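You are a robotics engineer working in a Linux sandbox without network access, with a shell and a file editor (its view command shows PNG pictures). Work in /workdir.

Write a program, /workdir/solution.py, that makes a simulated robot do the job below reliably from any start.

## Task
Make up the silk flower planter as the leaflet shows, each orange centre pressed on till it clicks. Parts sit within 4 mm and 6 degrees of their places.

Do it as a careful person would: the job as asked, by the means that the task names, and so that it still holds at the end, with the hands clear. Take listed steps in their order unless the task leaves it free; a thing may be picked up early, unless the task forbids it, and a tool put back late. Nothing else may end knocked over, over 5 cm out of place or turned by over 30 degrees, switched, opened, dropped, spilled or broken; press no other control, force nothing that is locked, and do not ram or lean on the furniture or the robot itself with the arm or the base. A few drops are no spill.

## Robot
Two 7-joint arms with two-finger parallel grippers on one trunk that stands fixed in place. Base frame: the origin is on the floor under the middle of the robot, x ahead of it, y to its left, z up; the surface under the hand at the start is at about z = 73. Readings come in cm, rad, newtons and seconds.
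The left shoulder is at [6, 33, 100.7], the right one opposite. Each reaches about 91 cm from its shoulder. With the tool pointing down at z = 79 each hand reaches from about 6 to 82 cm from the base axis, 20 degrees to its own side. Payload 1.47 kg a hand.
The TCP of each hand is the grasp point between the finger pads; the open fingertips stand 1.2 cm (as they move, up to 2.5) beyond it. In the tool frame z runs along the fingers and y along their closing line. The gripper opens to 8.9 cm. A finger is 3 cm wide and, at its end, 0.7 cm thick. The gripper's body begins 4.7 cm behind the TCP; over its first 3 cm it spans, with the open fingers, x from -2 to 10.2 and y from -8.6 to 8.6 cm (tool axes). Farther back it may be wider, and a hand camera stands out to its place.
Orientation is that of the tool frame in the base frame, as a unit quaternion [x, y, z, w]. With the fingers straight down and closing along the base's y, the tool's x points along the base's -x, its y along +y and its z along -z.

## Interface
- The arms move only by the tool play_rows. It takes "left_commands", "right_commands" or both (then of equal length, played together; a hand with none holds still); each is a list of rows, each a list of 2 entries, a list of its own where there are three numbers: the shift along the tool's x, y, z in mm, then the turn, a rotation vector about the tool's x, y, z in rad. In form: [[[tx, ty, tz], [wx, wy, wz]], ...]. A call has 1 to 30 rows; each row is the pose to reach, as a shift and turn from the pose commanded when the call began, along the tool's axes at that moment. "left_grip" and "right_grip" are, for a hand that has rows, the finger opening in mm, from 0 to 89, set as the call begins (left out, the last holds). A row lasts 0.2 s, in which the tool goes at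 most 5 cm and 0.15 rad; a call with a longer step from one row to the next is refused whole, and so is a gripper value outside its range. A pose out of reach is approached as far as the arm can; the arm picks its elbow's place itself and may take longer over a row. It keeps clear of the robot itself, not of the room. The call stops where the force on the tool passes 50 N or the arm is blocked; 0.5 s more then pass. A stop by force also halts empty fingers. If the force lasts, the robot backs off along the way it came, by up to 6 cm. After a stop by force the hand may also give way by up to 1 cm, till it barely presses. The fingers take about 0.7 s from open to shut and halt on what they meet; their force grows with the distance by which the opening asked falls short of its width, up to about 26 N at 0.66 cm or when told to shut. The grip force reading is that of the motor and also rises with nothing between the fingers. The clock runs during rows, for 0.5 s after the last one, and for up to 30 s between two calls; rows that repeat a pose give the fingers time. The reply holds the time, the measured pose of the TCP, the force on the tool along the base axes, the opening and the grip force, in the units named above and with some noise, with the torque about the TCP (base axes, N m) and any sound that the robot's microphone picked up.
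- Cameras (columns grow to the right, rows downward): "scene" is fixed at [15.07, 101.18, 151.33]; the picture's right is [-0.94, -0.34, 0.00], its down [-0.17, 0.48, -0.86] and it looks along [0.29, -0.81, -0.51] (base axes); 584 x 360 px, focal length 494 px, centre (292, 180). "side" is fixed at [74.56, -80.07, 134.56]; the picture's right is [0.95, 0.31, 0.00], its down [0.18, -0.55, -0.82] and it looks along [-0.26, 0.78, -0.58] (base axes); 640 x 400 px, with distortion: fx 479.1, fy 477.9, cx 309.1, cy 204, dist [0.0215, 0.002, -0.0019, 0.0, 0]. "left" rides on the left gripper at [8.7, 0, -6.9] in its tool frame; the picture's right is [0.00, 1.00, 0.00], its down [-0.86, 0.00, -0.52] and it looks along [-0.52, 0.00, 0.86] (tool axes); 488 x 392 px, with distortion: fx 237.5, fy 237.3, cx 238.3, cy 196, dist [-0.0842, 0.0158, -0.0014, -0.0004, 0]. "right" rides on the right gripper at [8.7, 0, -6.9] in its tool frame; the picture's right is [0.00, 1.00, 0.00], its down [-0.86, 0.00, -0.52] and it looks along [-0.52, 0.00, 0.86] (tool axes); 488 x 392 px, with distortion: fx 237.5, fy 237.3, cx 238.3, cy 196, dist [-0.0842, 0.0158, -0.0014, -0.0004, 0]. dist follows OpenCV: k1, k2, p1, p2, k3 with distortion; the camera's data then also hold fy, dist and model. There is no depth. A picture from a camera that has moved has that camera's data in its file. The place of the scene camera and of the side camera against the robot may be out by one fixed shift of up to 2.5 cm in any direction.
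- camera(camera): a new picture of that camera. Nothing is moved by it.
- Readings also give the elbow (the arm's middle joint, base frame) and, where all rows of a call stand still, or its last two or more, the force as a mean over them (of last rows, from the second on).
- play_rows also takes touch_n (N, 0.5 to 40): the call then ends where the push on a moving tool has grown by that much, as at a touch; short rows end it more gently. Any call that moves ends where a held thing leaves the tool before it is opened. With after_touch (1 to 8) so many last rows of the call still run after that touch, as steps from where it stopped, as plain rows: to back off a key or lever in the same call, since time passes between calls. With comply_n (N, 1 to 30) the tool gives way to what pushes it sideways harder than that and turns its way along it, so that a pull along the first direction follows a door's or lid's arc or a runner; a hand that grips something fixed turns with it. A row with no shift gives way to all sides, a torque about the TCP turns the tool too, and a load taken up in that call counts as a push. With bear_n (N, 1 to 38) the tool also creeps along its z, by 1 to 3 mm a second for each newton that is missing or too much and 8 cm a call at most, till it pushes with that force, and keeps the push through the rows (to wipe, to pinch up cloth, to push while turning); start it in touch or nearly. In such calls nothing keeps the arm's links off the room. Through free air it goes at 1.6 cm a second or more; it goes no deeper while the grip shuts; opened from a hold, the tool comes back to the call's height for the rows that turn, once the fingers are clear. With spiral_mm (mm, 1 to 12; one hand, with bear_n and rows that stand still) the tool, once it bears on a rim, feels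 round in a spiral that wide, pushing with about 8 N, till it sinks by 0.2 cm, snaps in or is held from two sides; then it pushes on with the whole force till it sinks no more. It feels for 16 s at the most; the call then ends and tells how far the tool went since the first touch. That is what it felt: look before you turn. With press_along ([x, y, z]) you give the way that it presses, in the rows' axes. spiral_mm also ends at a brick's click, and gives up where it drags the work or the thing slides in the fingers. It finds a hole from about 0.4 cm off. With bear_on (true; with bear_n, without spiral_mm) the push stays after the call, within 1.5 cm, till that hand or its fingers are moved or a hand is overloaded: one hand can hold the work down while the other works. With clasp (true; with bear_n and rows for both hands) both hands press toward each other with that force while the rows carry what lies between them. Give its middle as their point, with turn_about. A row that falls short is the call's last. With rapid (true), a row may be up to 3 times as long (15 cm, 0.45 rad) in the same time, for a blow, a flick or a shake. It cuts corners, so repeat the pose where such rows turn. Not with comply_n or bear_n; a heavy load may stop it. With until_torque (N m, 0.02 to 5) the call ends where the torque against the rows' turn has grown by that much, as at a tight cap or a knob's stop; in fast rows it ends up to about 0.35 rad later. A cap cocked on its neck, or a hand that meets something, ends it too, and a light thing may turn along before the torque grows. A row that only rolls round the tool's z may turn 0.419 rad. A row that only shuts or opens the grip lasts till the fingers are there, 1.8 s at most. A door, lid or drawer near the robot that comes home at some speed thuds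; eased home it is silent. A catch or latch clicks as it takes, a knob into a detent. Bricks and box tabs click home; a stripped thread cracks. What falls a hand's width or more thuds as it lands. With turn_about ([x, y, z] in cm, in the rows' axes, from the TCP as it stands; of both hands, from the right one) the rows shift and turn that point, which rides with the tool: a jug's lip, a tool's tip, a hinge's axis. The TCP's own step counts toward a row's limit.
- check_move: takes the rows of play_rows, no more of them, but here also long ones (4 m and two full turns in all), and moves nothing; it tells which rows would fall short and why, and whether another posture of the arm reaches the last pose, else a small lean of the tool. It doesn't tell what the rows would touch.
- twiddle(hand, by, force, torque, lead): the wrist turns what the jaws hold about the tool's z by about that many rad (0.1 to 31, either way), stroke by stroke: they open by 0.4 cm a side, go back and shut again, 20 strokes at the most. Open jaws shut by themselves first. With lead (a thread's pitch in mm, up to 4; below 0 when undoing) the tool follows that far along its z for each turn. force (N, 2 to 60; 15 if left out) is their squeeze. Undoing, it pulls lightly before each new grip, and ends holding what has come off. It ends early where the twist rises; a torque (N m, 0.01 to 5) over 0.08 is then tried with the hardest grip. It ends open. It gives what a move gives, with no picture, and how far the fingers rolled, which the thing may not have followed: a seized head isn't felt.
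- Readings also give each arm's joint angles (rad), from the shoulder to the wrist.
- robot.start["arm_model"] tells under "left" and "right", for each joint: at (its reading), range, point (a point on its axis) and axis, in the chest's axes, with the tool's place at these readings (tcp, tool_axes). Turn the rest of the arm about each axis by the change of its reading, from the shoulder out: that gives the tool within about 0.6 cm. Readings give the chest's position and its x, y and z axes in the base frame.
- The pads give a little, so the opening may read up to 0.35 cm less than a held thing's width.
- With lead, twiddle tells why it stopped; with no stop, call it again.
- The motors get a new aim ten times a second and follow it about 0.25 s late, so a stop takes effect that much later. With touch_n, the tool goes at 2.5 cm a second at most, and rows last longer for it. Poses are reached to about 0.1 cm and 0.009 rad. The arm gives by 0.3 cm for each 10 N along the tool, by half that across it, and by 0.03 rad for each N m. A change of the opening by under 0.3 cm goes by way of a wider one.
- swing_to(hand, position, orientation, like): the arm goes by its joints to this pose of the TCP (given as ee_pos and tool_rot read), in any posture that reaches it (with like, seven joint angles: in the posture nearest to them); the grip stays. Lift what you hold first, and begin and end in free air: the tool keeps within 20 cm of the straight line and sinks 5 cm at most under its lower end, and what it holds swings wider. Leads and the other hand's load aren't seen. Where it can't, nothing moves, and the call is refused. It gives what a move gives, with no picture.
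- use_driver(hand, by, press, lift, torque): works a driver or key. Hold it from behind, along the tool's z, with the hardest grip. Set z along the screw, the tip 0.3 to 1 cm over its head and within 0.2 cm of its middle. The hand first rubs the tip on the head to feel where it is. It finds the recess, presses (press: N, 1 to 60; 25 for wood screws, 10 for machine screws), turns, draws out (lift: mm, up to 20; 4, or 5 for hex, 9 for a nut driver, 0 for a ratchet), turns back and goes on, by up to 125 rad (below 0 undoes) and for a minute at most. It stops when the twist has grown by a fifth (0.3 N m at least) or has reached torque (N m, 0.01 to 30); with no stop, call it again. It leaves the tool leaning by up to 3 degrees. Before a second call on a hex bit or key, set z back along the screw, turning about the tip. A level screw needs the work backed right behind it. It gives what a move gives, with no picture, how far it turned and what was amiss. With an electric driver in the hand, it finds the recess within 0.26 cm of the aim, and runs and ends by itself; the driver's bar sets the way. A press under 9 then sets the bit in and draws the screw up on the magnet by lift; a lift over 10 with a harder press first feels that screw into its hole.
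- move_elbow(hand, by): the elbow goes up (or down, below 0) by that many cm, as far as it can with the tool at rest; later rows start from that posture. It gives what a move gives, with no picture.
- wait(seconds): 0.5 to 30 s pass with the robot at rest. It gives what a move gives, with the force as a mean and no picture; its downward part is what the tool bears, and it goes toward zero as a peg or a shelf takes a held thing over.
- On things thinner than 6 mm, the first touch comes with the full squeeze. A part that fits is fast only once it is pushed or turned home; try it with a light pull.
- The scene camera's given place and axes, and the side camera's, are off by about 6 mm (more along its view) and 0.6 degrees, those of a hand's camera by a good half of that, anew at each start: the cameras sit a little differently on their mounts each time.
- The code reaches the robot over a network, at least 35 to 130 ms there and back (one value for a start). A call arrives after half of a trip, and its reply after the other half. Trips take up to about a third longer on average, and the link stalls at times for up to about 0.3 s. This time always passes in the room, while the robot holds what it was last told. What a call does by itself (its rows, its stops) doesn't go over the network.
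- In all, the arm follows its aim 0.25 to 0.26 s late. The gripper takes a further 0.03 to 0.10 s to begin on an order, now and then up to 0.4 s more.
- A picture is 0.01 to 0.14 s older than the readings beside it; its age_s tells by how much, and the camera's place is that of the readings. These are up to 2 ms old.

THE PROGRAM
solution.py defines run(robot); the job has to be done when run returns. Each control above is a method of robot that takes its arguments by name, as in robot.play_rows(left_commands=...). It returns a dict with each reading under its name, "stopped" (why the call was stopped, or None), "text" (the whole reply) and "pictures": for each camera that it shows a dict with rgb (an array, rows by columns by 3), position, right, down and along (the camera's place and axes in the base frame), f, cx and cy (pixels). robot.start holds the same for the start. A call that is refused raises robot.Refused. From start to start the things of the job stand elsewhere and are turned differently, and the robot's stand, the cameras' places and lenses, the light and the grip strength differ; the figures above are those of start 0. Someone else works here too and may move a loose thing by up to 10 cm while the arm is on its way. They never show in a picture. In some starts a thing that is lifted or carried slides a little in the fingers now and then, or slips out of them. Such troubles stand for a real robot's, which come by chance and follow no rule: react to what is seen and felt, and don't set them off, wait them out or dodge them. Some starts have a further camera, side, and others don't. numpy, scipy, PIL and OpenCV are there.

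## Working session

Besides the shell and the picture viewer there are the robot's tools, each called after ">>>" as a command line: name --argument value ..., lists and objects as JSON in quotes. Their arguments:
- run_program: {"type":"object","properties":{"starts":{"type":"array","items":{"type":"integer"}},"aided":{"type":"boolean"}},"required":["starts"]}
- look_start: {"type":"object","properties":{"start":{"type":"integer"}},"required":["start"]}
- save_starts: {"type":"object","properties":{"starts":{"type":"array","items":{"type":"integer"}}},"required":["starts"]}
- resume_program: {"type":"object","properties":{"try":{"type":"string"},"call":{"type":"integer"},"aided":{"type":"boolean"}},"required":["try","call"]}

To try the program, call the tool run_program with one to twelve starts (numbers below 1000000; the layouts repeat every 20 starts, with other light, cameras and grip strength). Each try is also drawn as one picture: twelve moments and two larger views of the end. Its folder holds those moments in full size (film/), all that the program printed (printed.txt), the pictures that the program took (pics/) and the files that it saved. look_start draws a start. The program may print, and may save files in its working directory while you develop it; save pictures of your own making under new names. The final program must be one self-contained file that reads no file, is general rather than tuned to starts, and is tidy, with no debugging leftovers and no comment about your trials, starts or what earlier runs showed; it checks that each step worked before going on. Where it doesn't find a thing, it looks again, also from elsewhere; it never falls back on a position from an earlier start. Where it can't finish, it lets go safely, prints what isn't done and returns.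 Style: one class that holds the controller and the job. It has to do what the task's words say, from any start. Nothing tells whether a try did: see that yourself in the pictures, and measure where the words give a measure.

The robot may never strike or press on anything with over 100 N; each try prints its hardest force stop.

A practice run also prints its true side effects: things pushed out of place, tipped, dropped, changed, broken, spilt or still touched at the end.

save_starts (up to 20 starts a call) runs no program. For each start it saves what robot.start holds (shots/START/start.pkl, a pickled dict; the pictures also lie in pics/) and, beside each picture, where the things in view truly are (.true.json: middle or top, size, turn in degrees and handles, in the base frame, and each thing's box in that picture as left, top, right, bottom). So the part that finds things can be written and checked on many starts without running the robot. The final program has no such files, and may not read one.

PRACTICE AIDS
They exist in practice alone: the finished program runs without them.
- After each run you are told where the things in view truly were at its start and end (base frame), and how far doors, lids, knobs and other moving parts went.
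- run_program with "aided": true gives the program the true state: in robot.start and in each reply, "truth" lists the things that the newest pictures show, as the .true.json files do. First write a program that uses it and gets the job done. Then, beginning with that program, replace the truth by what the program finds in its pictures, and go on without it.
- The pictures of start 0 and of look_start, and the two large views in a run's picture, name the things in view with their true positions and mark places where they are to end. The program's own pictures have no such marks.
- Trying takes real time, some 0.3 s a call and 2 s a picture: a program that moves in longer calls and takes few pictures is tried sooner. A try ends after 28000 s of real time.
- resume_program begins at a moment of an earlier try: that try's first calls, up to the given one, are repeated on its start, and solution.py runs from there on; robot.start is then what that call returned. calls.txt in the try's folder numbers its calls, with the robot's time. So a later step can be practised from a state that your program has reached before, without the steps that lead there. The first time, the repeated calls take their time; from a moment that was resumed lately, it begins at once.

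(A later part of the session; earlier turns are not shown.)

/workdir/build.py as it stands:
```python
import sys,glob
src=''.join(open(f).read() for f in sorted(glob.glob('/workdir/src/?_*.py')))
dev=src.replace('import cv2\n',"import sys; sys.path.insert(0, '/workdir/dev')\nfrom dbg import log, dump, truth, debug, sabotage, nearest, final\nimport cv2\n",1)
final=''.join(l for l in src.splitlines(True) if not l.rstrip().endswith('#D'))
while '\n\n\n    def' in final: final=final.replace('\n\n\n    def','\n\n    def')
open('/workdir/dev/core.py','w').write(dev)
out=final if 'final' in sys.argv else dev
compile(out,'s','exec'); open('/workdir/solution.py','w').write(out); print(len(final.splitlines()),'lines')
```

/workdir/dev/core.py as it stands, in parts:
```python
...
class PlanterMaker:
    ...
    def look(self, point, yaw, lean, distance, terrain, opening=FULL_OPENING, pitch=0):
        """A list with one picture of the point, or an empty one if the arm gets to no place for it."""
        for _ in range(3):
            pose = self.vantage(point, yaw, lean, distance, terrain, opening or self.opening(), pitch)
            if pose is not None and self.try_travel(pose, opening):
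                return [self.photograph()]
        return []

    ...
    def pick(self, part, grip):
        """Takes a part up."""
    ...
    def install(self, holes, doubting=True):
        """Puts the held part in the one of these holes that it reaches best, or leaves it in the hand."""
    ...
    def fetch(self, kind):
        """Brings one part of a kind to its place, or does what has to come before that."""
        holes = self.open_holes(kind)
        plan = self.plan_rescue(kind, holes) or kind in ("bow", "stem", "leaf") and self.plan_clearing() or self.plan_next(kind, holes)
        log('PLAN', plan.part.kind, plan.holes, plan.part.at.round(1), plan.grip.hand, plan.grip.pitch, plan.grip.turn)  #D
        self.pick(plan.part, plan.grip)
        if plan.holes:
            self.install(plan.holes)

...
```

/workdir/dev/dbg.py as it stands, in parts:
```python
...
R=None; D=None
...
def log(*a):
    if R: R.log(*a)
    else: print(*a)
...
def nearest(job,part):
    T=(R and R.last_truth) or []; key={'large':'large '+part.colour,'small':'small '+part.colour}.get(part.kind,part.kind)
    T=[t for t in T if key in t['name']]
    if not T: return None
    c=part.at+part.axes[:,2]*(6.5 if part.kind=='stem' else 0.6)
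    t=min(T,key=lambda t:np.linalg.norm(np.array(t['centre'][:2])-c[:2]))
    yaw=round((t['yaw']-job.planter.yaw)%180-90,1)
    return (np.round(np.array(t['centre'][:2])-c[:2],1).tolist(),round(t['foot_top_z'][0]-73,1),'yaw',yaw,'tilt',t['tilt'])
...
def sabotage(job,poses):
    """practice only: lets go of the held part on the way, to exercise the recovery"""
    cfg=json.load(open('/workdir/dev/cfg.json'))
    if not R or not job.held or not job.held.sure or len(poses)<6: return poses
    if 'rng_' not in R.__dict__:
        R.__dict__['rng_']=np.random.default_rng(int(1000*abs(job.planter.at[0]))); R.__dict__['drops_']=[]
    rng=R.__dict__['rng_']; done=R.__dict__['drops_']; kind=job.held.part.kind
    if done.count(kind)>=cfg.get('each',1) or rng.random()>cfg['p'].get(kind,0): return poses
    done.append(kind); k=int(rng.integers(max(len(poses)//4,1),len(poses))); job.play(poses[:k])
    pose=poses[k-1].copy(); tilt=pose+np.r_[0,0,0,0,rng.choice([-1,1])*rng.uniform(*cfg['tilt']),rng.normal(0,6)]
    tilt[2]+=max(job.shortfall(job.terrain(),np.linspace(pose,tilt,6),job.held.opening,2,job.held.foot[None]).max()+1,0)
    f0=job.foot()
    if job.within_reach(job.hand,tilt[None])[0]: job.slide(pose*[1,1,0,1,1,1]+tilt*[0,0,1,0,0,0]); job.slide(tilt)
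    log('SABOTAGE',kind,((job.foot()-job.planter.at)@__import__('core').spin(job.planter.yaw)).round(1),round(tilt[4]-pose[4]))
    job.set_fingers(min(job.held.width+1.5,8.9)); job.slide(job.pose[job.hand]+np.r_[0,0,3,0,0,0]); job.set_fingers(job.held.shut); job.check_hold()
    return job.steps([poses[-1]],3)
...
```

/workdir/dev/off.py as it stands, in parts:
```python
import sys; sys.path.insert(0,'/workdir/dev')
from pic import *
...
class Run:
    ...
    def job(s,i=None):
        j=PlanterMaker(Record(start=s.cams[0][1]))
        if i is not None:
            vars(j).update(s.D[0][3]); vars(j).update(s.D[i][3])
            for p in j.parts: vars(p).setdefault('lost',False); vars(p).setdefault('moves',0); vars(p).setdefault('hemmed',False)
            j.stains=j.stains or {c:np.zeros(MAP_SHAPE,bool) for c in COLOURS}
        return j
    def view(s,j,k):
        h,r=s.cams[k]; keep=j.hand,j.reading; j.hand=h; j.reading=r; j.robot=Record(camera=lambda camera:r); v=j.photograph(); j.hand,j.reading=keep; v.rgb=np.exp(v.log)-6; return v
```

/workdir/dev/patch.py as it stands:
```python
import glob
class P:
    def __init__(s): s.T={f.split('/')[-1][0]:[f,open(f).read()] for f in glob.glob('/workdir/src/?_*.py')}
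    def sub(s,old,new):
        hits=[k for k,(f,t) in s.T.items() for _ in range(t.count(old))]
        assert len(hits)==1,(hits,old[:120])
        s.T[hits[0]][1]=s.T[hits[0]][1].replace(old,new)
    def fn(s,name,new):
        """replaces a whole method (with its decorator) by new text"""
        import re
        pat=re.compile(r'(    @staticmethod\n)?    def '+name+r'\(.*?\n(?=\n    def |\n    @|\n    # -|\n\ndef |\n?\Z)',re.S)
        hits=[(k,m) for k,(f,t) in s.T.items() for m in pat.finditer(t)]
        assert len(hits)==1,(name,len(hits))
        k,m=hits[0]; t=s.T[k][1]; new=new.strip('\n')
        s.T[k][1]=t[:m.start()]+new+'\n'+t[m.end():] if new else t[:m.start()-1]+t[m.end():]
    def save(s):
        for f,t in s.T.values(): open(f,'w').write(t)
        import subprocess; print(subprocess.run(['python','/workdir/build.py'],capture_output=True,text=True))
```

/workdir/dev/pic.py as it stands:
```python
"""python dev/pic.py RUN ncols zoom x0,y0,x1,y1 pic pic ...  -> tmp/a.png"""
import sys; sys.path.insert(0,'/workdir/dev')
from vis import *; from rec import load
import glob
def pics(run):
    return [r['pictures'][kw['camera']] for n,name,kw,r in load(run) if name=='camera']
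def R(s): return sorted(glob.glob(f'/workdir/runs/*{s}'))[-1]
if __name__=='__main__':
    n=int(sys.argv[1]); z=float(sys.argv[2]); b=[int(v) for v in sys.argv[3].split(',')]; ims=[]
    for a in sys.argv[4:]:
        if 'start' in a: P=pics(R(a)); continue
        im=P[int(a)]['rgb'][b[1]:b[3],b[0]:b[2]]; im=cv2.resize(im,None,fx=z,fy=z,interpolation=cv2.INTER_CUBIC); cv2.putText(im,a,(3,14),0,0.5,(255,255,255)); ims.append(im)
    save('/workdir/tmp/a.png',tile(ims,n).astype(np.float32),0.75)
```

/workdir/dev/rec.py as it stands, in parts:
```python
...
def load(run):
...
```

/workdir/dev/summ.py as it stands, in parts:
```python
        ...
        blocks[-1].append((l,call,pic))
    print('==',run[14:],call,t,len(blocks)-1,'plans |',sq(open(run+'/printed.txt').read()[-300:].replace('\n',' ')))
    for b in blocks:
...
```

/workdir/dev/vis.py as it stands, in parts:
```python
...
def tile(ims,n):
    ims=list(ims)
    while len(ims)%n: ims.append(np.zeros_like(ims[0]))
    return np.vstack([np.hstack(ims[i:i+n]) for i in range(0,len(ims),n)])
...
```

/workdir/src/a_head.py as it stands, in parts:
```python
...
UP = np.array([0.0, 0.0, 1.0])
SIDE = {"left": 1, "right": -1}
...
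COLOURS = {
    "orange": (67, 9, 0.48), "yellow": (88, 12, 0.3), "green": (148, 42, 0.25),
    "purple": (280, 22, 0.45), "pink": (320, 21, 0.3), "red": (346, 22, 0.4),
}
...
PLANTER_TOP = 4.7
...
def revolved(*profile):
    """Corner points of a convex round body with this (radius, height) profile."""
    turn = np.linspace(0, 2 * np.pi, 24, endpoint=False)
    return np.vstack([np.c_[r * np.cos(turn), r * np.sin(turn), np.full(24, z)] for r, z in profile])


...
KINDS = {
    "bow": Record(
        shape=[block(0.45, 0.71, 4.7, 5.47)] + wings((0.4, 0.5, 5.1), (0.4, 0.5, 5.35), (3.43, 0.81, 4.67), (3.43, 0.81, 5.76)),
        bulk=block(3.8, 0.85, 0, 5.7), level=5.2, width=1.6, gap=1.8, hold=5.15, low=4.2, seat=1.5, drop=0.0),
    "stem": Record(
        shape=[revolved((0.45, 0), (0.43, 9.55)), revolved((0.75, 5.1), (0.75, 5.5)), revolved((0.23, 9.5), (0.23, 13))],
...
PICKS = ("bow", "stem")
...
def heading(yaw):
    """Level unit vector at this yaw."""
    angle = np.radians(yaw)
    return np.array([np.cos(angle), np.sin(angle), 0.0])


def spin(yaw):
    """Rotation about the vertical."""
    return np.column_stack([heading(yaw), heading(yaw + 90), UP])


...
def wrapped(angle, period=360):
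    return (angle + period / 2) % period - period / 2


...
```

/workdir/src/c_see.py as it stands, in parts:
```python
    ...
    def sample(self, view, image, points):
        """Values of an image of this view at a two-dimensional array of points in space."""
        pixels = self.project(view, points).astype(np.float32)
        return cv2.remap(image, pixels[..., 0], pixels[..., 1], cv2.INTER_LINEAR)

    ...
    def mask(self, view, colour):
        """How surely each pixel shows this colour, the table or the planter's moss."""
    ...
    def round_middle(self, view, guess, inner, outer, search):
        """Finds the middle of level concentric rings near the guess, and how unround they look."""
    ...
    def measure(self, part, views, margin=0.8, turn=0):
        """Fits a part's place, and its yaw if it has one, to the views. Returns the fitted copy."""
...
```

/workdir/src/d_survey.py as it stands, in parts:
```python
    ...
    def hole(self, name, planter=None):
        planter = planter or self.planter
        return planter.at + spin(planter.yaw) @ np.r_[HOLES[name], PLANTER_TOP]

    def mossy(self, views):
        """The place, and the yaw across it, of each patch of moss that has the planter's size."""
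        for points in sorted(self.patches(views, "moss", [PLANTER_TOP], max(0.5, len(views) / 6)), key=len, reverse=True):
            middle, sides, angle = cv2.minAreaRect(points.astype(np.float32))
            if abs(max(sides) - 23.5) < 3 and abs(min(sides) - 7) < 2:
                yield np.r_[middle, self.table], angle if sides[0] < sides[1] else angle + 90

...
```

```bash
cd /workdir && export OMP_NUM_THREADS=1 OPENBLAS_NUM_THREADS=1 && cat > tmp/p53.py <<'E'
import sys; sys.path.insert(0,'/workdir/dev')
from patch import P
p=P()
p.fn('follow_planter','''    def planter_amiss(self, view):
        """Whether the view shows something foreign where the planter's moss should be, or moss beyond its ends."""
        x, y = np.mgrid[-3:3.1:0.5, -16:16.1:0.5]
        points = self.planter.at + np.dstack([x, y, np.full_like(x, PLANTER_TOP)]) @ spin(self.planter.yaw).T
        in_sight = self.sample(view, view.open, points)
        table, moss, *colours = (self.sample(view, self.mask(view, colour), points) for colour in ("table", "moss", *COLOURS))
        foreign = in_sight - np.max([moss, *colours], axis=0) + 3 * table
        inside = abs(y) <= 11
        return foreign[inside].sum() > 0.2 * in_sight[inside].sum() or moss[abs(y) > 13].sum() > 30

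    def follow_planter(self):
        """Looks whether the planter has been moved, and if so, takes up its new place. Returns whether it has."""
        terrain = self.terrain(extra=[self.planter.at + revolved((16, 0), (16, 17))])
        top = self.planter.at + PLANTER_TOP * UP
        views = [view for yaw in (0, 50, 110) for view in self.look(top, yaw * SIDE[self.hand], 24, 36, terrain, None)]
        for at, across in self.mossy(views):
            turn = wrapped(across - self.planter.yaw, 180)
            if 1.0 < np.linalg.norm(at - self.planter.at) + abs(turn) / 5 < 25:
                log('  PLANTER MOVED', (at - self.planter.at).round(1), round(turn, 1))  #D
                placed = [part for part in self.parts if part.hole]
                for part in placed:
                    part.at, part.axes = at + spin(turn) @ (part.at - self.planter.at), spin(turn) @ part.axes
                self.planter = Record(at=at, yaw=self.planter.yaw + turn)
                for part in placed:
                    if part.kind == "stem":
                        part.at = self.measure(part, views).at
                        log('  STEM', part.at.round(2), nearest(self, part))  #D
                return True
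        return False
''')
p.sub('''        if kind in PICKS:
            target, unround = self.round_middle(view, self.hole(hole), 0.6, 1.15, 0.45)
            log('  ring', (target - self.hole(hole)).round(2), round(unround, 2))  #D
            if unround > 0.3 and doubting:
                log('  DOUBT')  #D
                self.follow_planter()
                return self.install(holes, False)
            target = self.hole(hole) if unround > 0.3 else target
''','''        if doubting and self.planter_amiss(view):
            log('  DOUBT')  #D
            self.follow_planter()
            return self.install(holes, False)
        if kind in PICKS:
            target, unround = self.round_middle(view, self.hole(hole), 0.6, 1.15, 0.45)
            log('  ring', (target - self.hole(hole)).round(2), round(unround, 2))  #D
            target = self.hole(hole) if unround > 0.3 else target
''')
p.sub('''            held.sure = False
            raise RuntimeError(f"the {kind} would not go into its place")
''','''            if doubting and self.follow_planter():
                return self.install(holes, False)
            held.sure = False
            raise RuntimeError(f"the {kind} would not go into its place")
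''')
p.sub('''        for part in self.parts * len(views):
            if part.hole and part.kind == kind''','''        if views and self.planter_amiss(views[0]) and self.follow_planter():
            return False
        for part in self.parts * len(views):
            if part.hole and part.kind == kind''')
p.save()
E
python tmp/p53.py; python dev/lint.py
cat > tmp/t54.py <<'E'
import sys; sys.path.insert(0,'/workdir/dev')
from off import *
rng=np.random.default_rng(0); R_=[]
for run in sorted(glob.glob('/workdir/runs/020*')+glob.glob('/workdir/runs/025*')+glob.glob('/workdir/runs/018*'))[int(sys.argv[1])::2]:
    r=Run(run[14:])
    for i,(tag,call,npic,st,kw) in enumerate(r.D):
        if tag!='hover': continue
        j=r.job(i); v=r.view(j,npic-1); row=[list(KINDS).index(kw['part'].kind),j.planter_amiss(v)]; at=j.planter.at
        if row[1]: print('false',run[14:],npic-1,kw['part'].kind)
        for d in (1.5,3,6,9): j.planter=Record(at=at+d*heading(rng.uniform(0,360)),yaw=j.planter.yaw); row+=[j.planter_amiss(v)]
        R_.append(row)
    if r.D and 'made up' in open(run+'/printed.txt').read():
        j=r.job(len(r.D)-1); 
        if j.planter_amiss(r.view(j,len(r.cams)-1)): print('false review',run[14:])
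R_=np.array(R_,float); print(len(R_),R_[:,1:].mean(0))
E
(python tmp/t54.py 0 & python tmp/t54.py 1; wait) 2>&1 | tail -30
```

```text
CompletedProcess(args=['python', '/workdir/build.py'], returncode=0, stdout='1603 lines\n', stderr='')
undefined self. set() unused methods set()
undefined names set() unused set()
long lines []
false 018_start350 62 large
254 [0.   0.39 0.92 0.98 0.99]
false 018_start507 82 large
false 018_start507 84 large
false 018_start507 92 large
false 018_start507 100 large
false 018_start507 108 large
false 018_start507 116 large
false 018_start507 124 large
291 [0.02 0.4  0.89 0.99 0.99]
```

```bash
cd /workdir && export OMP_NUM_THREADS=1 OPENBLAS_NUM_THREADS=1 && cat > tmp/t55.py <<'E'
import sys; sys.path.insert(0,'/workdir/dev')
from off import *
r=Run('018_start507'); print(open(r.dir+'/printed.txt').read()[-100:]); ims=[]
j=r.job(0)
for k in (1,2,82,100):
    v=r.view(j,k); im=v.rgb.copy(); im[...,2]=np.maximum(im[...,2],255*j.mask(v,'moss')); ims.append(im[40:300,80:420])
save('/workdir/tmp/a.png',tile(ims,4).astype(np.float32),1)
E
python tmp/t55.py; grep -E "^rings|pic[0-4] " runs/018_start507/log.txt
```

```text
Stopped because the large would not go into its place. Steps not done: large, small, centre.

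  #5 pic0 left
  #8 pic1 left
  #11 pic2 left
  #14 pic3 left
rings [6, 0]
  #17 pic4 left
```

View /workdir/tmp/a.png

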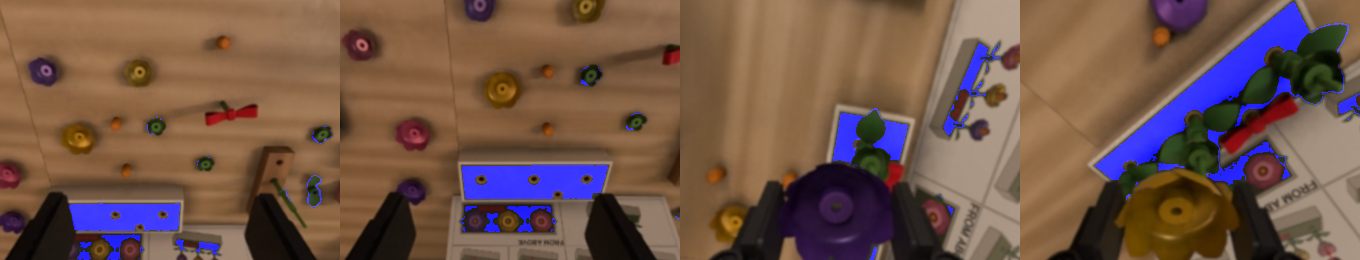

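```bash
cd /workdir && export OMP_NUM_THREADS=1 OPENBLAS_NUM_THREADS=1 && python - <<'E'
import sys; sys.path.insert(0,'/workdir/dev')
from rec import load
last=None
for n,name,kw,rep in load('/workdir/runs/018_start507'):
    T=[t for t in rep.get('truth',[]) or [] if 'planter' in t['name']]
    if T and (c:=(T[0]['centre'],T[0]['yaw']))!=last: print(n,c); last=c
from patch import P
p=P()
p.fn('follow_planter','''    def follow_planter(self):
        """Looks anew where the planter and its stems stand. Returns whether any of them has moved."""
        terrain = self.terrain(extra=[self.planter.at + revolved((16, 0), (16, 17))])
        top = self.planter.at + PLANTER_TOP * UP
        views = [view for yaw in (0, 50, 110) for view in self.look(top, yaw * SIDE[self.hand], 24, 36, terrain, None)]
        placed, moved = [part for part in self.parts if part.hole], False
        for at, across in self.mossy(views):
            turn = wrapped(across - self.planter.yaw, 180)
            log('  moss', (at - self.planter.at).round(2), round(turn, 1))  #D
            if 1.5 < np.linalg.norm(at - self.planter.at) + abs(turn) / 5 < 25:
                log('  PLANTER MOVED', (at - self.planter.at).round(1), round(turn, 1))  #D
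                for part in placed:
                    part.at, part.axes = at + spin(turn) @ (part.at - self.planter.at), spin(turn) @ part.axes
                self.planter, moved = Record(at=at, yaw=self.planter.yaw + turn), True
            break
        for stem in (part for part in placed if part.kind == "stem"):
            seen = self.measure(stem, views)
            log('  STEM', (seen.at - stem.at).round(2), round(seen.overlap, 2), nearest(self, seen))  #D
            if seen.overlap > 0.45 and (moved or np.linalg.norm(seen.at - stem.at) > 0.3):
                stem.at, moved = seen.at, True
        return moved
''')
p.sub('''        self.pick(plan.part, plan.grip)
''','''        self.pick(plan.part, plan.grip)
        fake_move(self, plan)  #D
''')
p.save()
s=open('build.py').read().replace("sabotage, nearest","sabotage, fake_move, nearest"); open('build.py','w').write(s)
open('dev/dbg.py','a').write('''
def fake_move(job,plan):
    """practice only: shifts the program's belief of the planter, as if the planter had been moved the other way"""
    if not R or not plan.holes: return
    cfg=json.load(open('/workdir/dev/cfg.json')); core=__import__('core')
    if not cfg.get('move') or 'moved_' in R.__dict__: return
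    rng=np.random.default_rng(int(1000*abs(job.planter.at[0])))
    if plan.part.kind!=list(core.KINDS)[rng.integers(7)]: return
    R.__dict__['moved_']=1; d=rng.uniform(2,8)*core.heading(rng.uniform(0,360)); turn=rng.uniform(-5,5); at=job.planter.at+d
    for p in job.parts:
        if p.hole: p.at,p.axes=at+core.spin(turn)@(p.at-job.planter.at),core.spin(turn)@p.axes
    job.planter=core.Record(at=at,yaw=job.planter.yaw+turn); log('FAKE',d.round(1),round(turn,1))
''')
open('dev/cfg.json','w').write('{"p":{},"each":1,"tilt":[0,25],"move":1}')
E
python build.py; python dev/lint.py
```

```text
1 ([66.7, -2.0, 75.4], 90.0)
CompletedProcess(args=['python', '/workdir/build.py'], returncode=0, stdout='1604 lines\n', stderr='')
1604 lines
undefined self. set() unused methods set()
undefined names set() unused set()
long lines []
```

>>> run_program --starts '[1304,1448,1471,1492,1516,1537]' --aided true

```text
start 1304: the program ran to its end; ended at 1024 s after 660 calls; force stops 0; side effects: none; picture: runs/026_start1304/film.png
truly, at the start (base frame, cm): flower planter middle [67.8, 2.5, 75.4], turned -91.0 degrees; flower stem middle [62.4, 19.0, 80.0], turned -90.0 degrees; leaf pair middle [61.7, 28.9, 73.7], turned -111.0 degrees; flower calyx middle [55.2, 26.8, 73.5], turned 85.0 degrees; large pink petal cup middle [44.8, -29.5, 74.0], turned -113.0 degrees; small pink petal cup middle [53.0, -4.6, 74.0], turned 38.0 degrees; flower stem middle [66.2, 19.0, 80.0], turned -90.0 degrees; leaf pair middle [79.7, 29.8, 73.7], turned 121.0 degrees; flower calyx middle [48.8, 32.7, 73.5], turned 33.0 degrees; large yellow petal cup middle [43.2, -1.3, 74.0], turned -48.0 degrees; small yellow petal cup middle [53.6, -31.0, 74.0], turned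 11.0 degrees; flower stem middle [70.0, 19.0, 80.0], turned -90.0 degrees; leaf pair middle [70.7, 29.3, 73.7], turned -80.0 degrees; flower calyx middle [53.0, 13.8, 73.5], turned -158.0 degrees; large purple petal cup middle [57.8, -21.5, 74.0], turned 179.0 degrees; small purple petal cup middle [57.1, -14.1, 74.0], turned -48.0 degrees
truly, at the end (base frame, cm): flower planter middle [67.8, 2.5, 75.4], turned -91.0 degrees; flower stem middle [68.4, -6.3, 81.0], turned -109.0 degrees; leaf pair middle [68.7, 11.2, 80.8], turned 89.0 degrees; flower calyx middle [68.4, -6.3, 84.6], turned 6.0 degrees; large pink petal cup middle [68.8, 11.2, 86.1], turned -84.0 degrees; small pink petal cup middle [68.7, 11.2, 86.9], turned 39.0 degrees; flower stem middle [68.6, 2.4, 81.0], turned -79.0 degrees; leaf pair middle [68.5, 2.4, 80.8], turned 90.0 degrees; flower calyx middle [68.8, 11.2, 84.6], turned 34.0 degrees; large yellow petal cup middle [68.6, 2.5, 86.1], turned 34.0 degrees; small yellow petal cup middle [68.6, 2.4, 86.9], turned 64.0 degrees; flower stem middle [68.8, 11.2, 81.0], turned -92.0 degrees; leaf pair middle [68.4, -6.3, 80.8], turned 91.0 degrees; flower calyx middle [68.6, 2.4, 84.6], turned -156.0 degrees; large purple petal cup middle [68.4, -6.4, 86.1], turned 179.0 degrees; small purple petal cup middle [68.4, -6.3, 86.9], turned -47.0 degrees
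The planter is made up.

start 1448: the program ran to its end; ended at 1206 s after 796 calls; force stops 0; side effects: none; picture: runs/026_start1448/film.png
truly, at the start (base frame, cm): flower planter middle [65.1, -10.0, 75.4], turned -92.0 degrees; flower stem middle [63.5, 8.6, 80.0], turned -97.0 degrees; leaf pair middle [75.5, 19.7, 73.7], turned 170.0 degrees; flower calyx middle [39.4, -17.6, 73.5], turned -145.0 degrees; large pink petal cup middle [72.3, -39.7, 74.0], turned -1.0 degrees; small pink petal cup middle [45.0, -37.3, 74.0], turned -97.0 degrees; flower stem middle [67.2, 8.1, 80.0], turned -97.0 degrees; leaf pair middle [46.3, 22.6, 73.7], turned -16.0 degrees; flower calyx middle [42.0, -7.9, 73.5], turned 137.0 degrees; large yellow petal cup middle [62.5, -29.9, 74.0], turned -66.0 degrees; small yellow petal cup middle [52.6, -17.2, 74.0], turned 25.0 degrees; flower stem middle [71.0, 7.6, 80.0], turned -97.0 degrees; leaf pair middle [51.9, -3.9, 73.7], turned 123.0 degrees; flower calyx middle [44.3, 0.3, 73.5], turned 61.0 degrees; large purple petal cup middle [72.1, -30.2, 74.0], turned 132.0 degrees; small purple petal cup middle [50.2, -29.7, 74.0], turned -6.0 degrees
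truly, at the end (base frame, cm): flower planter middle [65.1, -10.0, 75.4], turned -92.0 degrees; flower stem middle [65.8, -10.0, 81.0], turned -106.0 degrees; leaf pair middle [66.2, -1.3, 80.8], turned 88.0 degrees; flower calyx middle [65.6, -18.9, 84.7], turned -143.0 degrees; large pink petal cup middle [66.2, -1.2, 86.1], turned -22.0 degrees; small pink petal cup middle [61.5, -6.0, 78.8], turned -88.0 degrees; flower stem middle [65.6, -18.8, 81.0], turned -99.0 degrees; leaf pair middle [65.6, -18.8, 80.9], turned -94.0 degrees; flower calyx middle [66.2, -1.3, 84.6], turned 138.0 degrees; large yellow petal cup middle [65.8, -10.0, 86.1], turned -66.0 degrees; small yellow petal cup middle [58.4, -14.7, 74.0], turned 172.0 degrees; flower stem middle [66.2, -1.3, 81.0], turned -86.0 degrees; leaf pair middle [65.8, -10.0, 80.8], turned 81.0 degrees; flower calyx middle [65.8, -10.1, 84.6], turned 59.0 degrees; large purple petal cup middle [65.7, -18.9, 86.2], turned 140.0 degrees; small purple petal cup middle [66.2, -16.8, 82.3], turned 148.0 degrees
Stopped because the orange centre could not be taken to its place. Steps not done: centre.

start 1471: the program ran to its end; ended at 1236 s after 712 calls; force stops 0; side effects: none; picture: runs/026_start1471/film.png
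truly, at the start (base frame, cm): flower planter middle [54.3, 4.0, 75.4], turned -90.0 degrees; flower stem middle [54.0, 22.0, 80.0], turned -87.0 degrees; leaf pair middle [44.1, 10.4, 73.7], turned -130.0 degrees; flower calyx middle [44.0, 19.6, 73.5], turned -149.0 degrees; large pink petal cup middle [40.5, -5.9, 74.0], turned 115.0 degrees; small pink petal cup middle [30.3, -20.5, 74.0], turned -160.0 degrees; flower stem middle [57.8, 22.2, 80.0], turned -87.0 degrees; leaf pair middle [33.9, 16.0, 73.7], turned -147.0 degrees; flower calyx middle [33.7, 26.2, 73.5], turned -49.0 degrees; large yellow petal cup middle [48.4, -16.9, 74.0], turned -155.0 degrees; small yellow petal cup middle [63.1, 10.4, 74.0], turned 31.0 degrees; flower stem middle [61.6, 22.4, 80.0], turned -87.0 degrees; leaf pair middle [67.4, 34.0, 73.7], turned 79.0 degrees; flower calyx middle [32.4, 36.8, 73.5], turned -54.0 degrees; large purple petal cup middle [60.9, -15.3, 74.0], turned 15.0 degrees; small purple petal cup middle [45.8, -25.5, 74.0], turned -155.0 degrees
truly, at the end (base frame, cm): flower planter middle [53.0, -0.4, 75.4], turned -90.0 degrees; flower stem middle [53.8, 8.4, 81.0], turned -78.0 degrees; leaf pair middle [53.8, 8.4, 80.8], turned 91.0 degrees; flower calyx middle [53.9, -0.4, 84.6], turned -137.0 degrees; large pink petal cup middle [53.8, 8.5, 86.1], turned 146.0 degrees; small pink petal cup middle [53.8, 8.4, 86.9], turned -138.0 degrees; flower stem middle [53.8, -9.2, 81.0], turned -85.0 degrees; leaf pair middle [53.9, -0.5, 80.8], turned -89.0 degrees; flower calyx middle [53.8, 8.4, 84.6], turned -58.0 degrees; large yellow petal cup middle [53.9, -0.5, 86.1], turned -144.0 degrees; small yellow petal cup middle [53.8, -0.5, 86.9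], turned 48.0 degrees; flower stem middle [53.9, -0.4, 81.0], turned -77.0 degrees; leaf pair middle [53.8, -9.2, 80.8], turned 90.0 degrees; flower calyx middle [53.9, -9.2, 84.6], turned -74.0 degrees; large purple petal cup middle [53.8, -9.2, 86.1], turned -4.0 degrees; small purple petal cup middle [53.9, -9.2, 86.9], turned -132.0 degrees
The planter is made up.

start 1492: the program ran to its end; ended at 2229 s after 1423 calls; force stops 0; side effects: none; picture: runs/026_start1492/film.png
truly, at the start (base frame, cm): flower planter middle [56.7, 2.1, 75.4], turned -83.0 degrees; flower stem middle [61.1, 23.0, 80.0], turned -106.0 degrees; leaf pair middle [53.7, 33.2, 73.7], turned -117.0 degrees; flower calyx middle [35.5, 24.4, 73.5], turned 6.0 degrees; large pink petal cup middle [73.9, -25.2, 74.0], turned -117.0 degrees; small pink petal cup middle [46.7, -22.2, 74.0], turned 1.0 degrees; flower stem middle [64.8, 22.0, 80.0], turned -106.0 degrees; leaf pair middle [69.9, 33.6, 73.7], turned -102.0 degrees; flower calyx middle [43.6, 35.0, 73.5], turned 38.0 degrees; large yellow petal cup middle [68.2, -5.0, 74.0], turned 171.0 degrees; small yellow petal cup middle [45.7, 8.9, 74.0], turned 171.0 degrees; flower stem middle [68.4, 21.0, 80.0], turned -106.0 degrees; leaf pair middle [44.9, 17.7, 73.7], turned 155.0 degrees; flower calyx middle [47.3, 0.4, 73.5], turned -71.0 degrees; large purple petal cup middle [67.5, -13.5, 74.0], turned -173.0 degrees; small purple petal cup middle [39.9, -21.3, 74.0], turned 22.0 degrees
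truly, at the end (base frame, cm): flower planter middle [56.7, 2.1, 75.4], turned -83.0 degrees; flower stem middle [58.6, -6.5, 81.0], turned 145.0 degrees; leaf pair middle [58.6, -6.5, 80.8], turned -82.0 degrees; flower calyx middle [57.5, 2.2, 84.6], turned -92.0 degrees; large pink petal cup middle [56.4, 11.0, 86.1], turned -85.0 degrees; small pink petal cup middle [56.4, 11.0, 86.9], turned 3.0 degrees; flower stem middle [56.4, 11.0, 81.0], turned -97.0 degrees; leaf pair middle [56.4, 11.0, 80.8], turned -84.0 degrees; flower calyx middle [58.6, -6.5, 84.6], turned -1.0 degrees; large yellow petal cup middle [57.4, 2.2, 86.1], turned 127.0 degrees; small yellow petal cup middle [57.5, 2.3, 86.9], turned 138.0 degrees; flower stem middle [57.5, 2.3, 81.0], turned -106.0 degrees; leaf pair middle [57.4, 2.3, 80.8], turned 97.0 degrees; flower calyx middle [56.4, 10.9, 84.6], turned -71.0 degrees; large purple petal cup middle [58.5, -6.5, 86.1], turned 179.0 degrees; small purple petal cup middle [58.6, -6.4, 86.9], turned 2.0 degrees
Stopped because the centre would not go into its place. Steps not done: centre.

start 1516: the program ran to its end; ended at 872 s after 563 calls; force stops 0; side effects: none; picture: runs/026_start1516/film.png
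truly, at the start (base frame, cm): flower planter middle [65.2, 0.8, 75.4], turned 91.0 degrees; flower stem middle [63.4, 17.9, 80.0], turned -87.0 degrees; leaf pair middle [40.4, 22.3, 73.7], turned 37.0 degrees; flower calyx middle [49.2, 34.3, 73.5], turned 89.0 degrees; large pink petal cup middle [42.0, -17.8, 74.0], turned 147.0 degrees; small pink petal cup middle [56.8, -8.3, 74.0], turned 175.0 degrees; flower stem middle [67.2, 18.1, 80.0], turned -87.0 degrees; leaf pair middle [61.3, 30.1, 73.7], turned 147.0 degrees; flower calyx middle [55.2, 3.2, 73.5], turned -95.0 degrees; large yellow petal cup middle [52.2, -18.8, 74.0], turned -1.0 degrees; small yellow petal cup middle [44.1, -30.1, 74.0], turned -60.0 degrees; flower stem middle [71.0, 18.2, 80.0], turned -87.0 degrees; leaf pair middle [76.8, 29.0, 73.7], turned -154.0 degrees; flower calyx middle [40.7, -7.2, 73.5], turned -94.0 degrees; large purple petal cup middle [62.8, -19.1, 74.0], turned 19.0 degrees; small purple petal cup middle [54.7, -30.3, 74.0], turned -48.0 degrees
truly, at the end (base frame, cm): flower planter middle [65.2, 0.8, 75.4], turned 91.0 degrees; flower stem middle [64.5, -8.0, 81.0], turned -118.0 degrees; leaf pair middle [64.4, 0.8, 80.8], turned 91.0 degrees; flower calyx middle [64.3, 0.8, 84.6], turned -4.0 degrees; large pink petal cup middle [64.5, -8.0, 86.1], turned 117.0 degrees; small pink petal cup middle [64.5, -8.0, 86.9], turned 165.0 degrees; flower stem middle [64.4, 0.7, 81.0], turned -97.0 degrees; leaf pair middle [64.3, 9.5, 80.8], turned 90.0 degrees; flower calyx middle [64.2, 9.6, 84.6], turned -100.0 degrees; large yellow petal cup middle [64.3, 0.7, 86.1], turned -21.0 degrees; small yellow petal cup middle [64.3, 0.7, 86.9], turned -59.0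 degrees; flower stem middle [64.3, 9.6, 81.0], turned -78.0 degrees; leaf pair middle [64.5, -8.0, 80.8], turned 90.0 degrees; flower calyx middle [64.5, -8.0, 84.6], turned -88.0 degrees; large purple petal cup middle [64.3, 9.6, 86.1], turned -33.0 degrees; small purple petal cup middle [64.2, 9.6, 86.9], turned -32.0 degrees
The planter is made up.

start 1537: the program ran to its end; ended at 1172 s after 795 calls; force stops 0; side effects: none; picture: runs/026_start1537/film.png
truly, at the start (base frame, cm): flower planter middle [56.9, 1.1, 75.4], turned -99.0 degrees; flower stem middle [51.8, 19.6, 80.0], turned -83.0 degrees; leaf pair middle [35.8, 21.1, 73.7], turned -123.0 degrees; flower calyx middle [34.9, 6.1, 73.5], turned 44.0 degrees; large pink petal cup middle [36.5, -31.5, 74.0], turned -6.0 degrees; small pink petal cup middle [48.8, -29.2, 74.0], turned 30.0 degrees; flower stem middle [55.6, 20.1, 80.0], turned -83.0 degrees; leaf pair middle [48.0, 29.2, 73.7], turned 11.0 degrees; flower calyx middle [66.9, 10.1, 73.5], turned 57.0 degrees; large yellow petal cup middle [51.4, -20.6, 74.0], turned 177.0 degrees; small yellow petal cup middle [57.2, -32.2, 74.0], turned -99.0 degrees; flower stem middle [59.3, 20.6, 80.0], turned -83.0 degrees; leaf pair middle [74.6, 33.5, 73.7], turned 154.0 degrees; flower calyx middle [40.1, -5.1, 73.5], turned -29.0 degrees; large purple petal cup middle [43.7, 2.5, 74.0], turned 79.0 degrees; small purple petal cup middle [63.2, -24.7, 74.0], turned -147.0 degrees
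truly, at the end (base frame, cm): flower planter middle [56.9, 1.1, 75.4], turned -99.0 degrees; flower stem middle [59.1, 9.7, 81.0], turned -77.0 degrees; leaf pair middle [56.3, -7.7, 80.8], turned -100.0 degrees; flower calyx middle [56.3, -7.7, 84.6], turned 45.0 degrees; large pink petal cup middle [59.1, 9.6, 86.1], turned -5.0 degrees; small pink petal cup middle [59.0, 9.7, 86.9], turned 31.0 degrees; flower stem middle [57.7, 0.9, 81.0], turned -76.0 degrees; leaf pair middle [57.8, 1.0, 80.8], turned 81.0 degrees; flower calyx middle [59.1, 9.6, 84.6], turned 96.0 degrees; large yellow petal cup middle [57.7, 1.0, 86.1], turned 127.0 degrees; small yellow petal cup middle [57.7, 0.9, 86.9], turned -44.0 degrees; flower stem middle [56.3, -7.7, 81.0], turned -83.0 degrees; leaf pair middle [59.1, 9.7, 80.8], turned 82.0 degrees; flower calyx middle [57.7, 0.9, 84.6], turned -38.0 degrees; large purple petal cup middle [56.3, -7.7, 86.1], turned 58.0 degrees; small purple petal cup middle [56.3, -7.7, 86.9], turned -146.0 degrees
The planter is made up.
```

```bash
cd /workdir && for s in 1304 1448 1471 1492 1516 1537; do echo "== $s $(grep -E 'FAKE|DOUBT|moss|PLANTER|STEM |MISHAP|FINAL|^PLAN' runs/026_start$s/log.txt | sed -E 's/np.float64//g; s/^PLAN ([a-z]{3})[a-z]* .*/\1/; s/MISHAP the //; s/  +/ /g; s/PLANTER MOVED.*/MOVED/; s/, [0-9.]+, .yaw.*//' | tr '\n' ';' | cut -c1-800)"; done; python - <<'E'
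import sys; sys.path.insert(0,'/workdir/dev')
from rec import load
last=None
for n,name,kw,rep in load('/workdir/runs/026_start1471'):
    T=[t for t in rep.get('truth',[]) or [] if 'planter' in t['name']]
    if T and (c:=(T[0]['centre'],T[0]['yaw']))!=last: print(n,c,rep.get('left_ee_pos'),rep.get('right_ee_pos'),rep.get('left_ft_force'),rep.get('right_ft_force')); last=c
E
```

```text
== 1304 bow;ste;ste;ste;lea;lea;lea;lea;cal;cal;cal;lar;lar;lar;sma;sma;sma;cen;FAKE [2.6 0.7 0. ] 0.5; DOUBT; moss [-2.35 -0.69 0. ] -0.3; MOVED; STEM [-0.23 -0.02 0. ] 0.23 ([0.0, -0.1]; STEM [-0.23 -0.08 0. ] 0.23 ([0.0, -0.0]; STEM [0.07 0.18 0. ] 0.21 ([-0.3, -0.2];cen;cen;FINAL 15 parts; pin leaf yaw0, yel leaf yaw1, pur leaf yaw2;
== 1448 bow;ste;ste;ste;lea;lea;lea;cal;cal;cal;lar;lar;lar;sma;FAKE [-4.9 -4.6 0. ] -2.3; DOUBT; STEM [ 1.55 -2.49 0. ] 0.09 ([2.6, -1.6]; STEM [0.35 0.48 0. ] 0.0 ([4.9, 4.1]; STEM [ 1.66 -2.49 0. ] 0.0 ([2.9, -1.7];sma; DOUBT; STEM [ 1.58 -2.53 0. ] 0.09 ([2.5, -1.6]; STEM [-0.1 0.19 0. ] 0.01 ([5.4, 4.4]; STEM [ 1.68 -2.49 0. ] 0.0 ([2.9, -1.6];sma; DOUBT; moss [5.19 6.51 0. ] 2.6; MOVED; STEM [1.09 1.2 0. ] 0.07 ([-1.4, -3.1]; STEM [-1. -2.45 0. ] 0.11 ([0.7, 0.5]; STEM [0.14 0.13 0. ] 0.04 ([-0.5, -2.0]; moss [-0.02 -2.06 0. ] -0.2; MOVED; STEM [-0.25 0.19 0. ] 0.22 ([-0.0, -0.0]; STEM [-0.26 0.26 0. ] 0.2 ([-0.1, -0.0]; STEM [-0.35 0.18 0. ] 0.29 ([-0.0, 0.0];cen;cen;cen; moss [0.03 0.2 0. ] 0.2; STEM [-0.21 0.24 0. ] 0.19 ([-0.1, -0.2]; STEM [-0.26 0.28 0. ] 0.28 ([-0.1, -0.0]; STEM [-0.28
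== 1471 sma;cen;bow;FAKE [ 5.4 -1.8 0. ] -0.1; DOUBT; moss [-6.55 -2.72 0. ] 0.0; MOVED;ste;ste;ste;lea;lea;lea;cal;cal;cal;lar;lar;lar;sma;sma;sma;cen;cen;cen;FINAL 15 parts; pin leaf yaw1, yel leaf yaw1, pur leaf yaw0;
== 1492 lar;yellow large is not where it was;lar;bow;ste;ste;ste;lea;lea;lea;cal;cal;green calyx slipped out of the fingers;cal;cal;cal;lar;lar;lar;sma;FAKE [3.4 4.7 0. ] 4.9; DOUBT; moss [-3.31 -5.12 0. ] -4.9; MOVED; STEM [-0.13 0.44 0. ] 0.17 ([0.0, -0.1]; STEM [0.05 0.36 0. ] 0.12 ([-0.0, 0.0]; STEM [0.08 0.41 0. ] 0.07 ([-0.1, 0.0];sma; moss [0.11 0.66 0. ] 0.2; STEM [0.03 0.43 0. ] 0.13 ([-0.1, -0.1]; STEM [-0.01 0.33 0. ] 0.09 ([0.0, 0.1]; STEM [0.09 0.42 0. ] 0.11 ([-0.1, -0.0];small would not go into its place;sma; moss [0.12 0.49 0. ] -0.4; STEM [0.03 0.44 0. ] 0.14 ([-0.1, -0.1]; STEM [-0.01 0.33 0. ] 0.09 ([0.0, 0.1]; STEM [0.03 0.44 0. ] 0.11 ([-0.0, -0.0];small would not go into its place;sma; moss [0.2 0.54 0. ] 0.2; STEM [-0.03 0.44 0. ] 0.15 ([-0.1, -0.1]; STEM [-0.02 0.38 0. ] 0.
== 1516 bow;ste;MISHAP it found no way there; nothing moved;ste;ste;ste;lea;lea;lea;cal;cal;cal;lar;lar;lar;sma;sma;sma;cen;FAKE [1.9 4.7 0. ] -3.4; DOUBT; moss [-1.84 -4.88 0. ] 2.6; MOVED; STEM [0.07 0.28 0. ] 0.15 ([0.1, -0.1]; STEM [-0.08 0.18 0. ] 0.17 ([0.0, -0.0]; STEM [-0.02 0.23 0. ] 0.13 ([0.1, -0.1];cen;cen;FINAL 15 parts; pin leaf yaw-1, yel leaf yaw0, pur leaf yaw-1;
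== 1537 cal;bow;ste;ste;ste;lea;FAKE [-3.3 1.7 0. ] -3.9; DOUBT; moss [ 3.5 -1.4 0. ] 3.8; MOVED; STEM [-0.26 -0.07 0. ] 0.54 ([-0.0, -0.4]; STEM [-0.42 0.43 0. ] 0.43 ([0.2, -0.8]; STEM [-0.26 -0.36 0. ] 0.73 ([-0.1, -0.1];lea;lea;cal;cal; moss [-0. -0.15 0. ] 0.1; STEM [ 0.03 -0.28 0. ] 0.49 ([-0.1, -0.1]; STEM [-0.21 -0.26 0. ] 0.23 ([-0.0, -0.1]; STEM [0.02 0.02 0. ] 0.56 ([0.0, -0.0];calyx would not go into its place;cal;cal;lar;lar;lar;sma;sma;sma;cen;cen;cen;FINAL 15 parts; pin leaf yaw1, yel leaf yaw0, pur leaf yaw-1;
1 ([54.3, 4.0, 75.4], -90.0) [44.53, 44.47, 98.95] [34.04, -53.93, 104.01] [0.1, -0.4, 0.0] [-0.6, 0.2, 0.8]
243 ([53.0, -0.4, 75.4], -90.0) [63.75, -1.47, 82.33] [34.18, -53.98, 104.13] [0.3, 0.0, -0.3] [0.3, 0.3, -0.7]
```

```bash
cd /workdir && grep -B7 -A9 "found no way" runs/026_start1516/log.txt | cut -c1-170 | sed 's/  */ /g'; grep -l "found no way" runs/*/log.txt; python - <<'E'
import sys; sys.path.insert(0,'/workdir/dev')
from rec import load
L=load('/workdir/runs/026_start1516')
for i,(n,name,kw,rep) in enumerate(L):
    if name=='swing_to' and n>5: print(n,kw['hand'],[ (m,r.get(kw['hand']+'_joint angles')) for m,_,_,r in L[i-4:i+1] if 'left_ee_pos' in r])
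E
```

```text
 #112 t165 l n5 [67.67, 5.3, 83.32] F [0.4, 0.2, 0.1] w 2.35 
 TRUE []
 #114 t169 l n15 [61.03, 0.64, 97.82] F [0.8, -0.5, 0.6] w 8.84 {'left_grip': 89.0} 
 #115 pic28 left
 review bow bow -0.1 0.81 TRUE None
PLAN stem ['pink'] [63.3 17.9 73.5] left 8 0
 #117 t178 l n18 [34.01, 53.64, 104.14] F [1.0, -0.1, -0.5] w 8.84 {'left_grip': 89.0} 
MISHAP it found no way there; nothing moved
PLAN stem ['pink'] [63.3 17.9 73.5] left 8 0
 #119 t183 l n1 [34.04, 53.95, 104.01] F [0.1, -0.7, 0.4] w 8.84 {'left_grip': 89.0} 
 #120 t187 swing_tol n0 [33.99, 53.92, 103.99] F [1.1, 0.3, -0.1] w 8.84 {'hand': 'left', 'position': [33.950934909421974, 53.92814526344486, 103.9756238679498], 'orient
 #122 t191 l n15 [61.34, 15.16, 92.92] F [0.3, -0.4, -0.2] w 4.96 {'left_grip': 50.0} 
 #123 pic29 left
 inspect stem [ 0.01 -0.05 0. ] 0.0 0.78
 grasp [63.1 17.7 83.9 10. 8. 0. ] 0.6
 #125 t194 l n10 [62.99, 17.51, 89.76] F [-1.2, -0.5, -1.0] w 2.34 {'left_grip': 23.5} 
 #126 t194 l n1 [63.01, 17.62, 89.96] F [-0.4, -0.5, 0.3] w 2.34 
runs/026_start1516/log.txt
39 left [(35, [-0.103, 0.843, 0.934, 1.154, -0.52, 1.316, -0.862]), (38, [-2.313, 1.058, 2.232, 2.185, -0.764, 1.721, -2.061]), (39, [-0.613, -0.44, -0.024, 2.253, -0.009, 1.33, -2.812])]
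80 right [(76, [-0.133, 0.906, 1.049, 1.126, -0.628, 1.361, -0.817]), (79, [-2.22, 1.159, 2.239, 2.175, -0.834, 1.813, -1.984]), (80, [-0.621, -0.438, -0.017, 2.253, -0.009, 1.326, -2.815])]
120 left [(117, [-2.414, 0.946, 2.248, 2.201, -0.686, 1.635, -2.135]), (119, [-2.412, 0.946, 2.241, 2.197, -0.691, 1.634, -2.142]), (120, [-0.614, -0.44, -0.024, 2.255, -0.007, 1.328, -2.813])]
```

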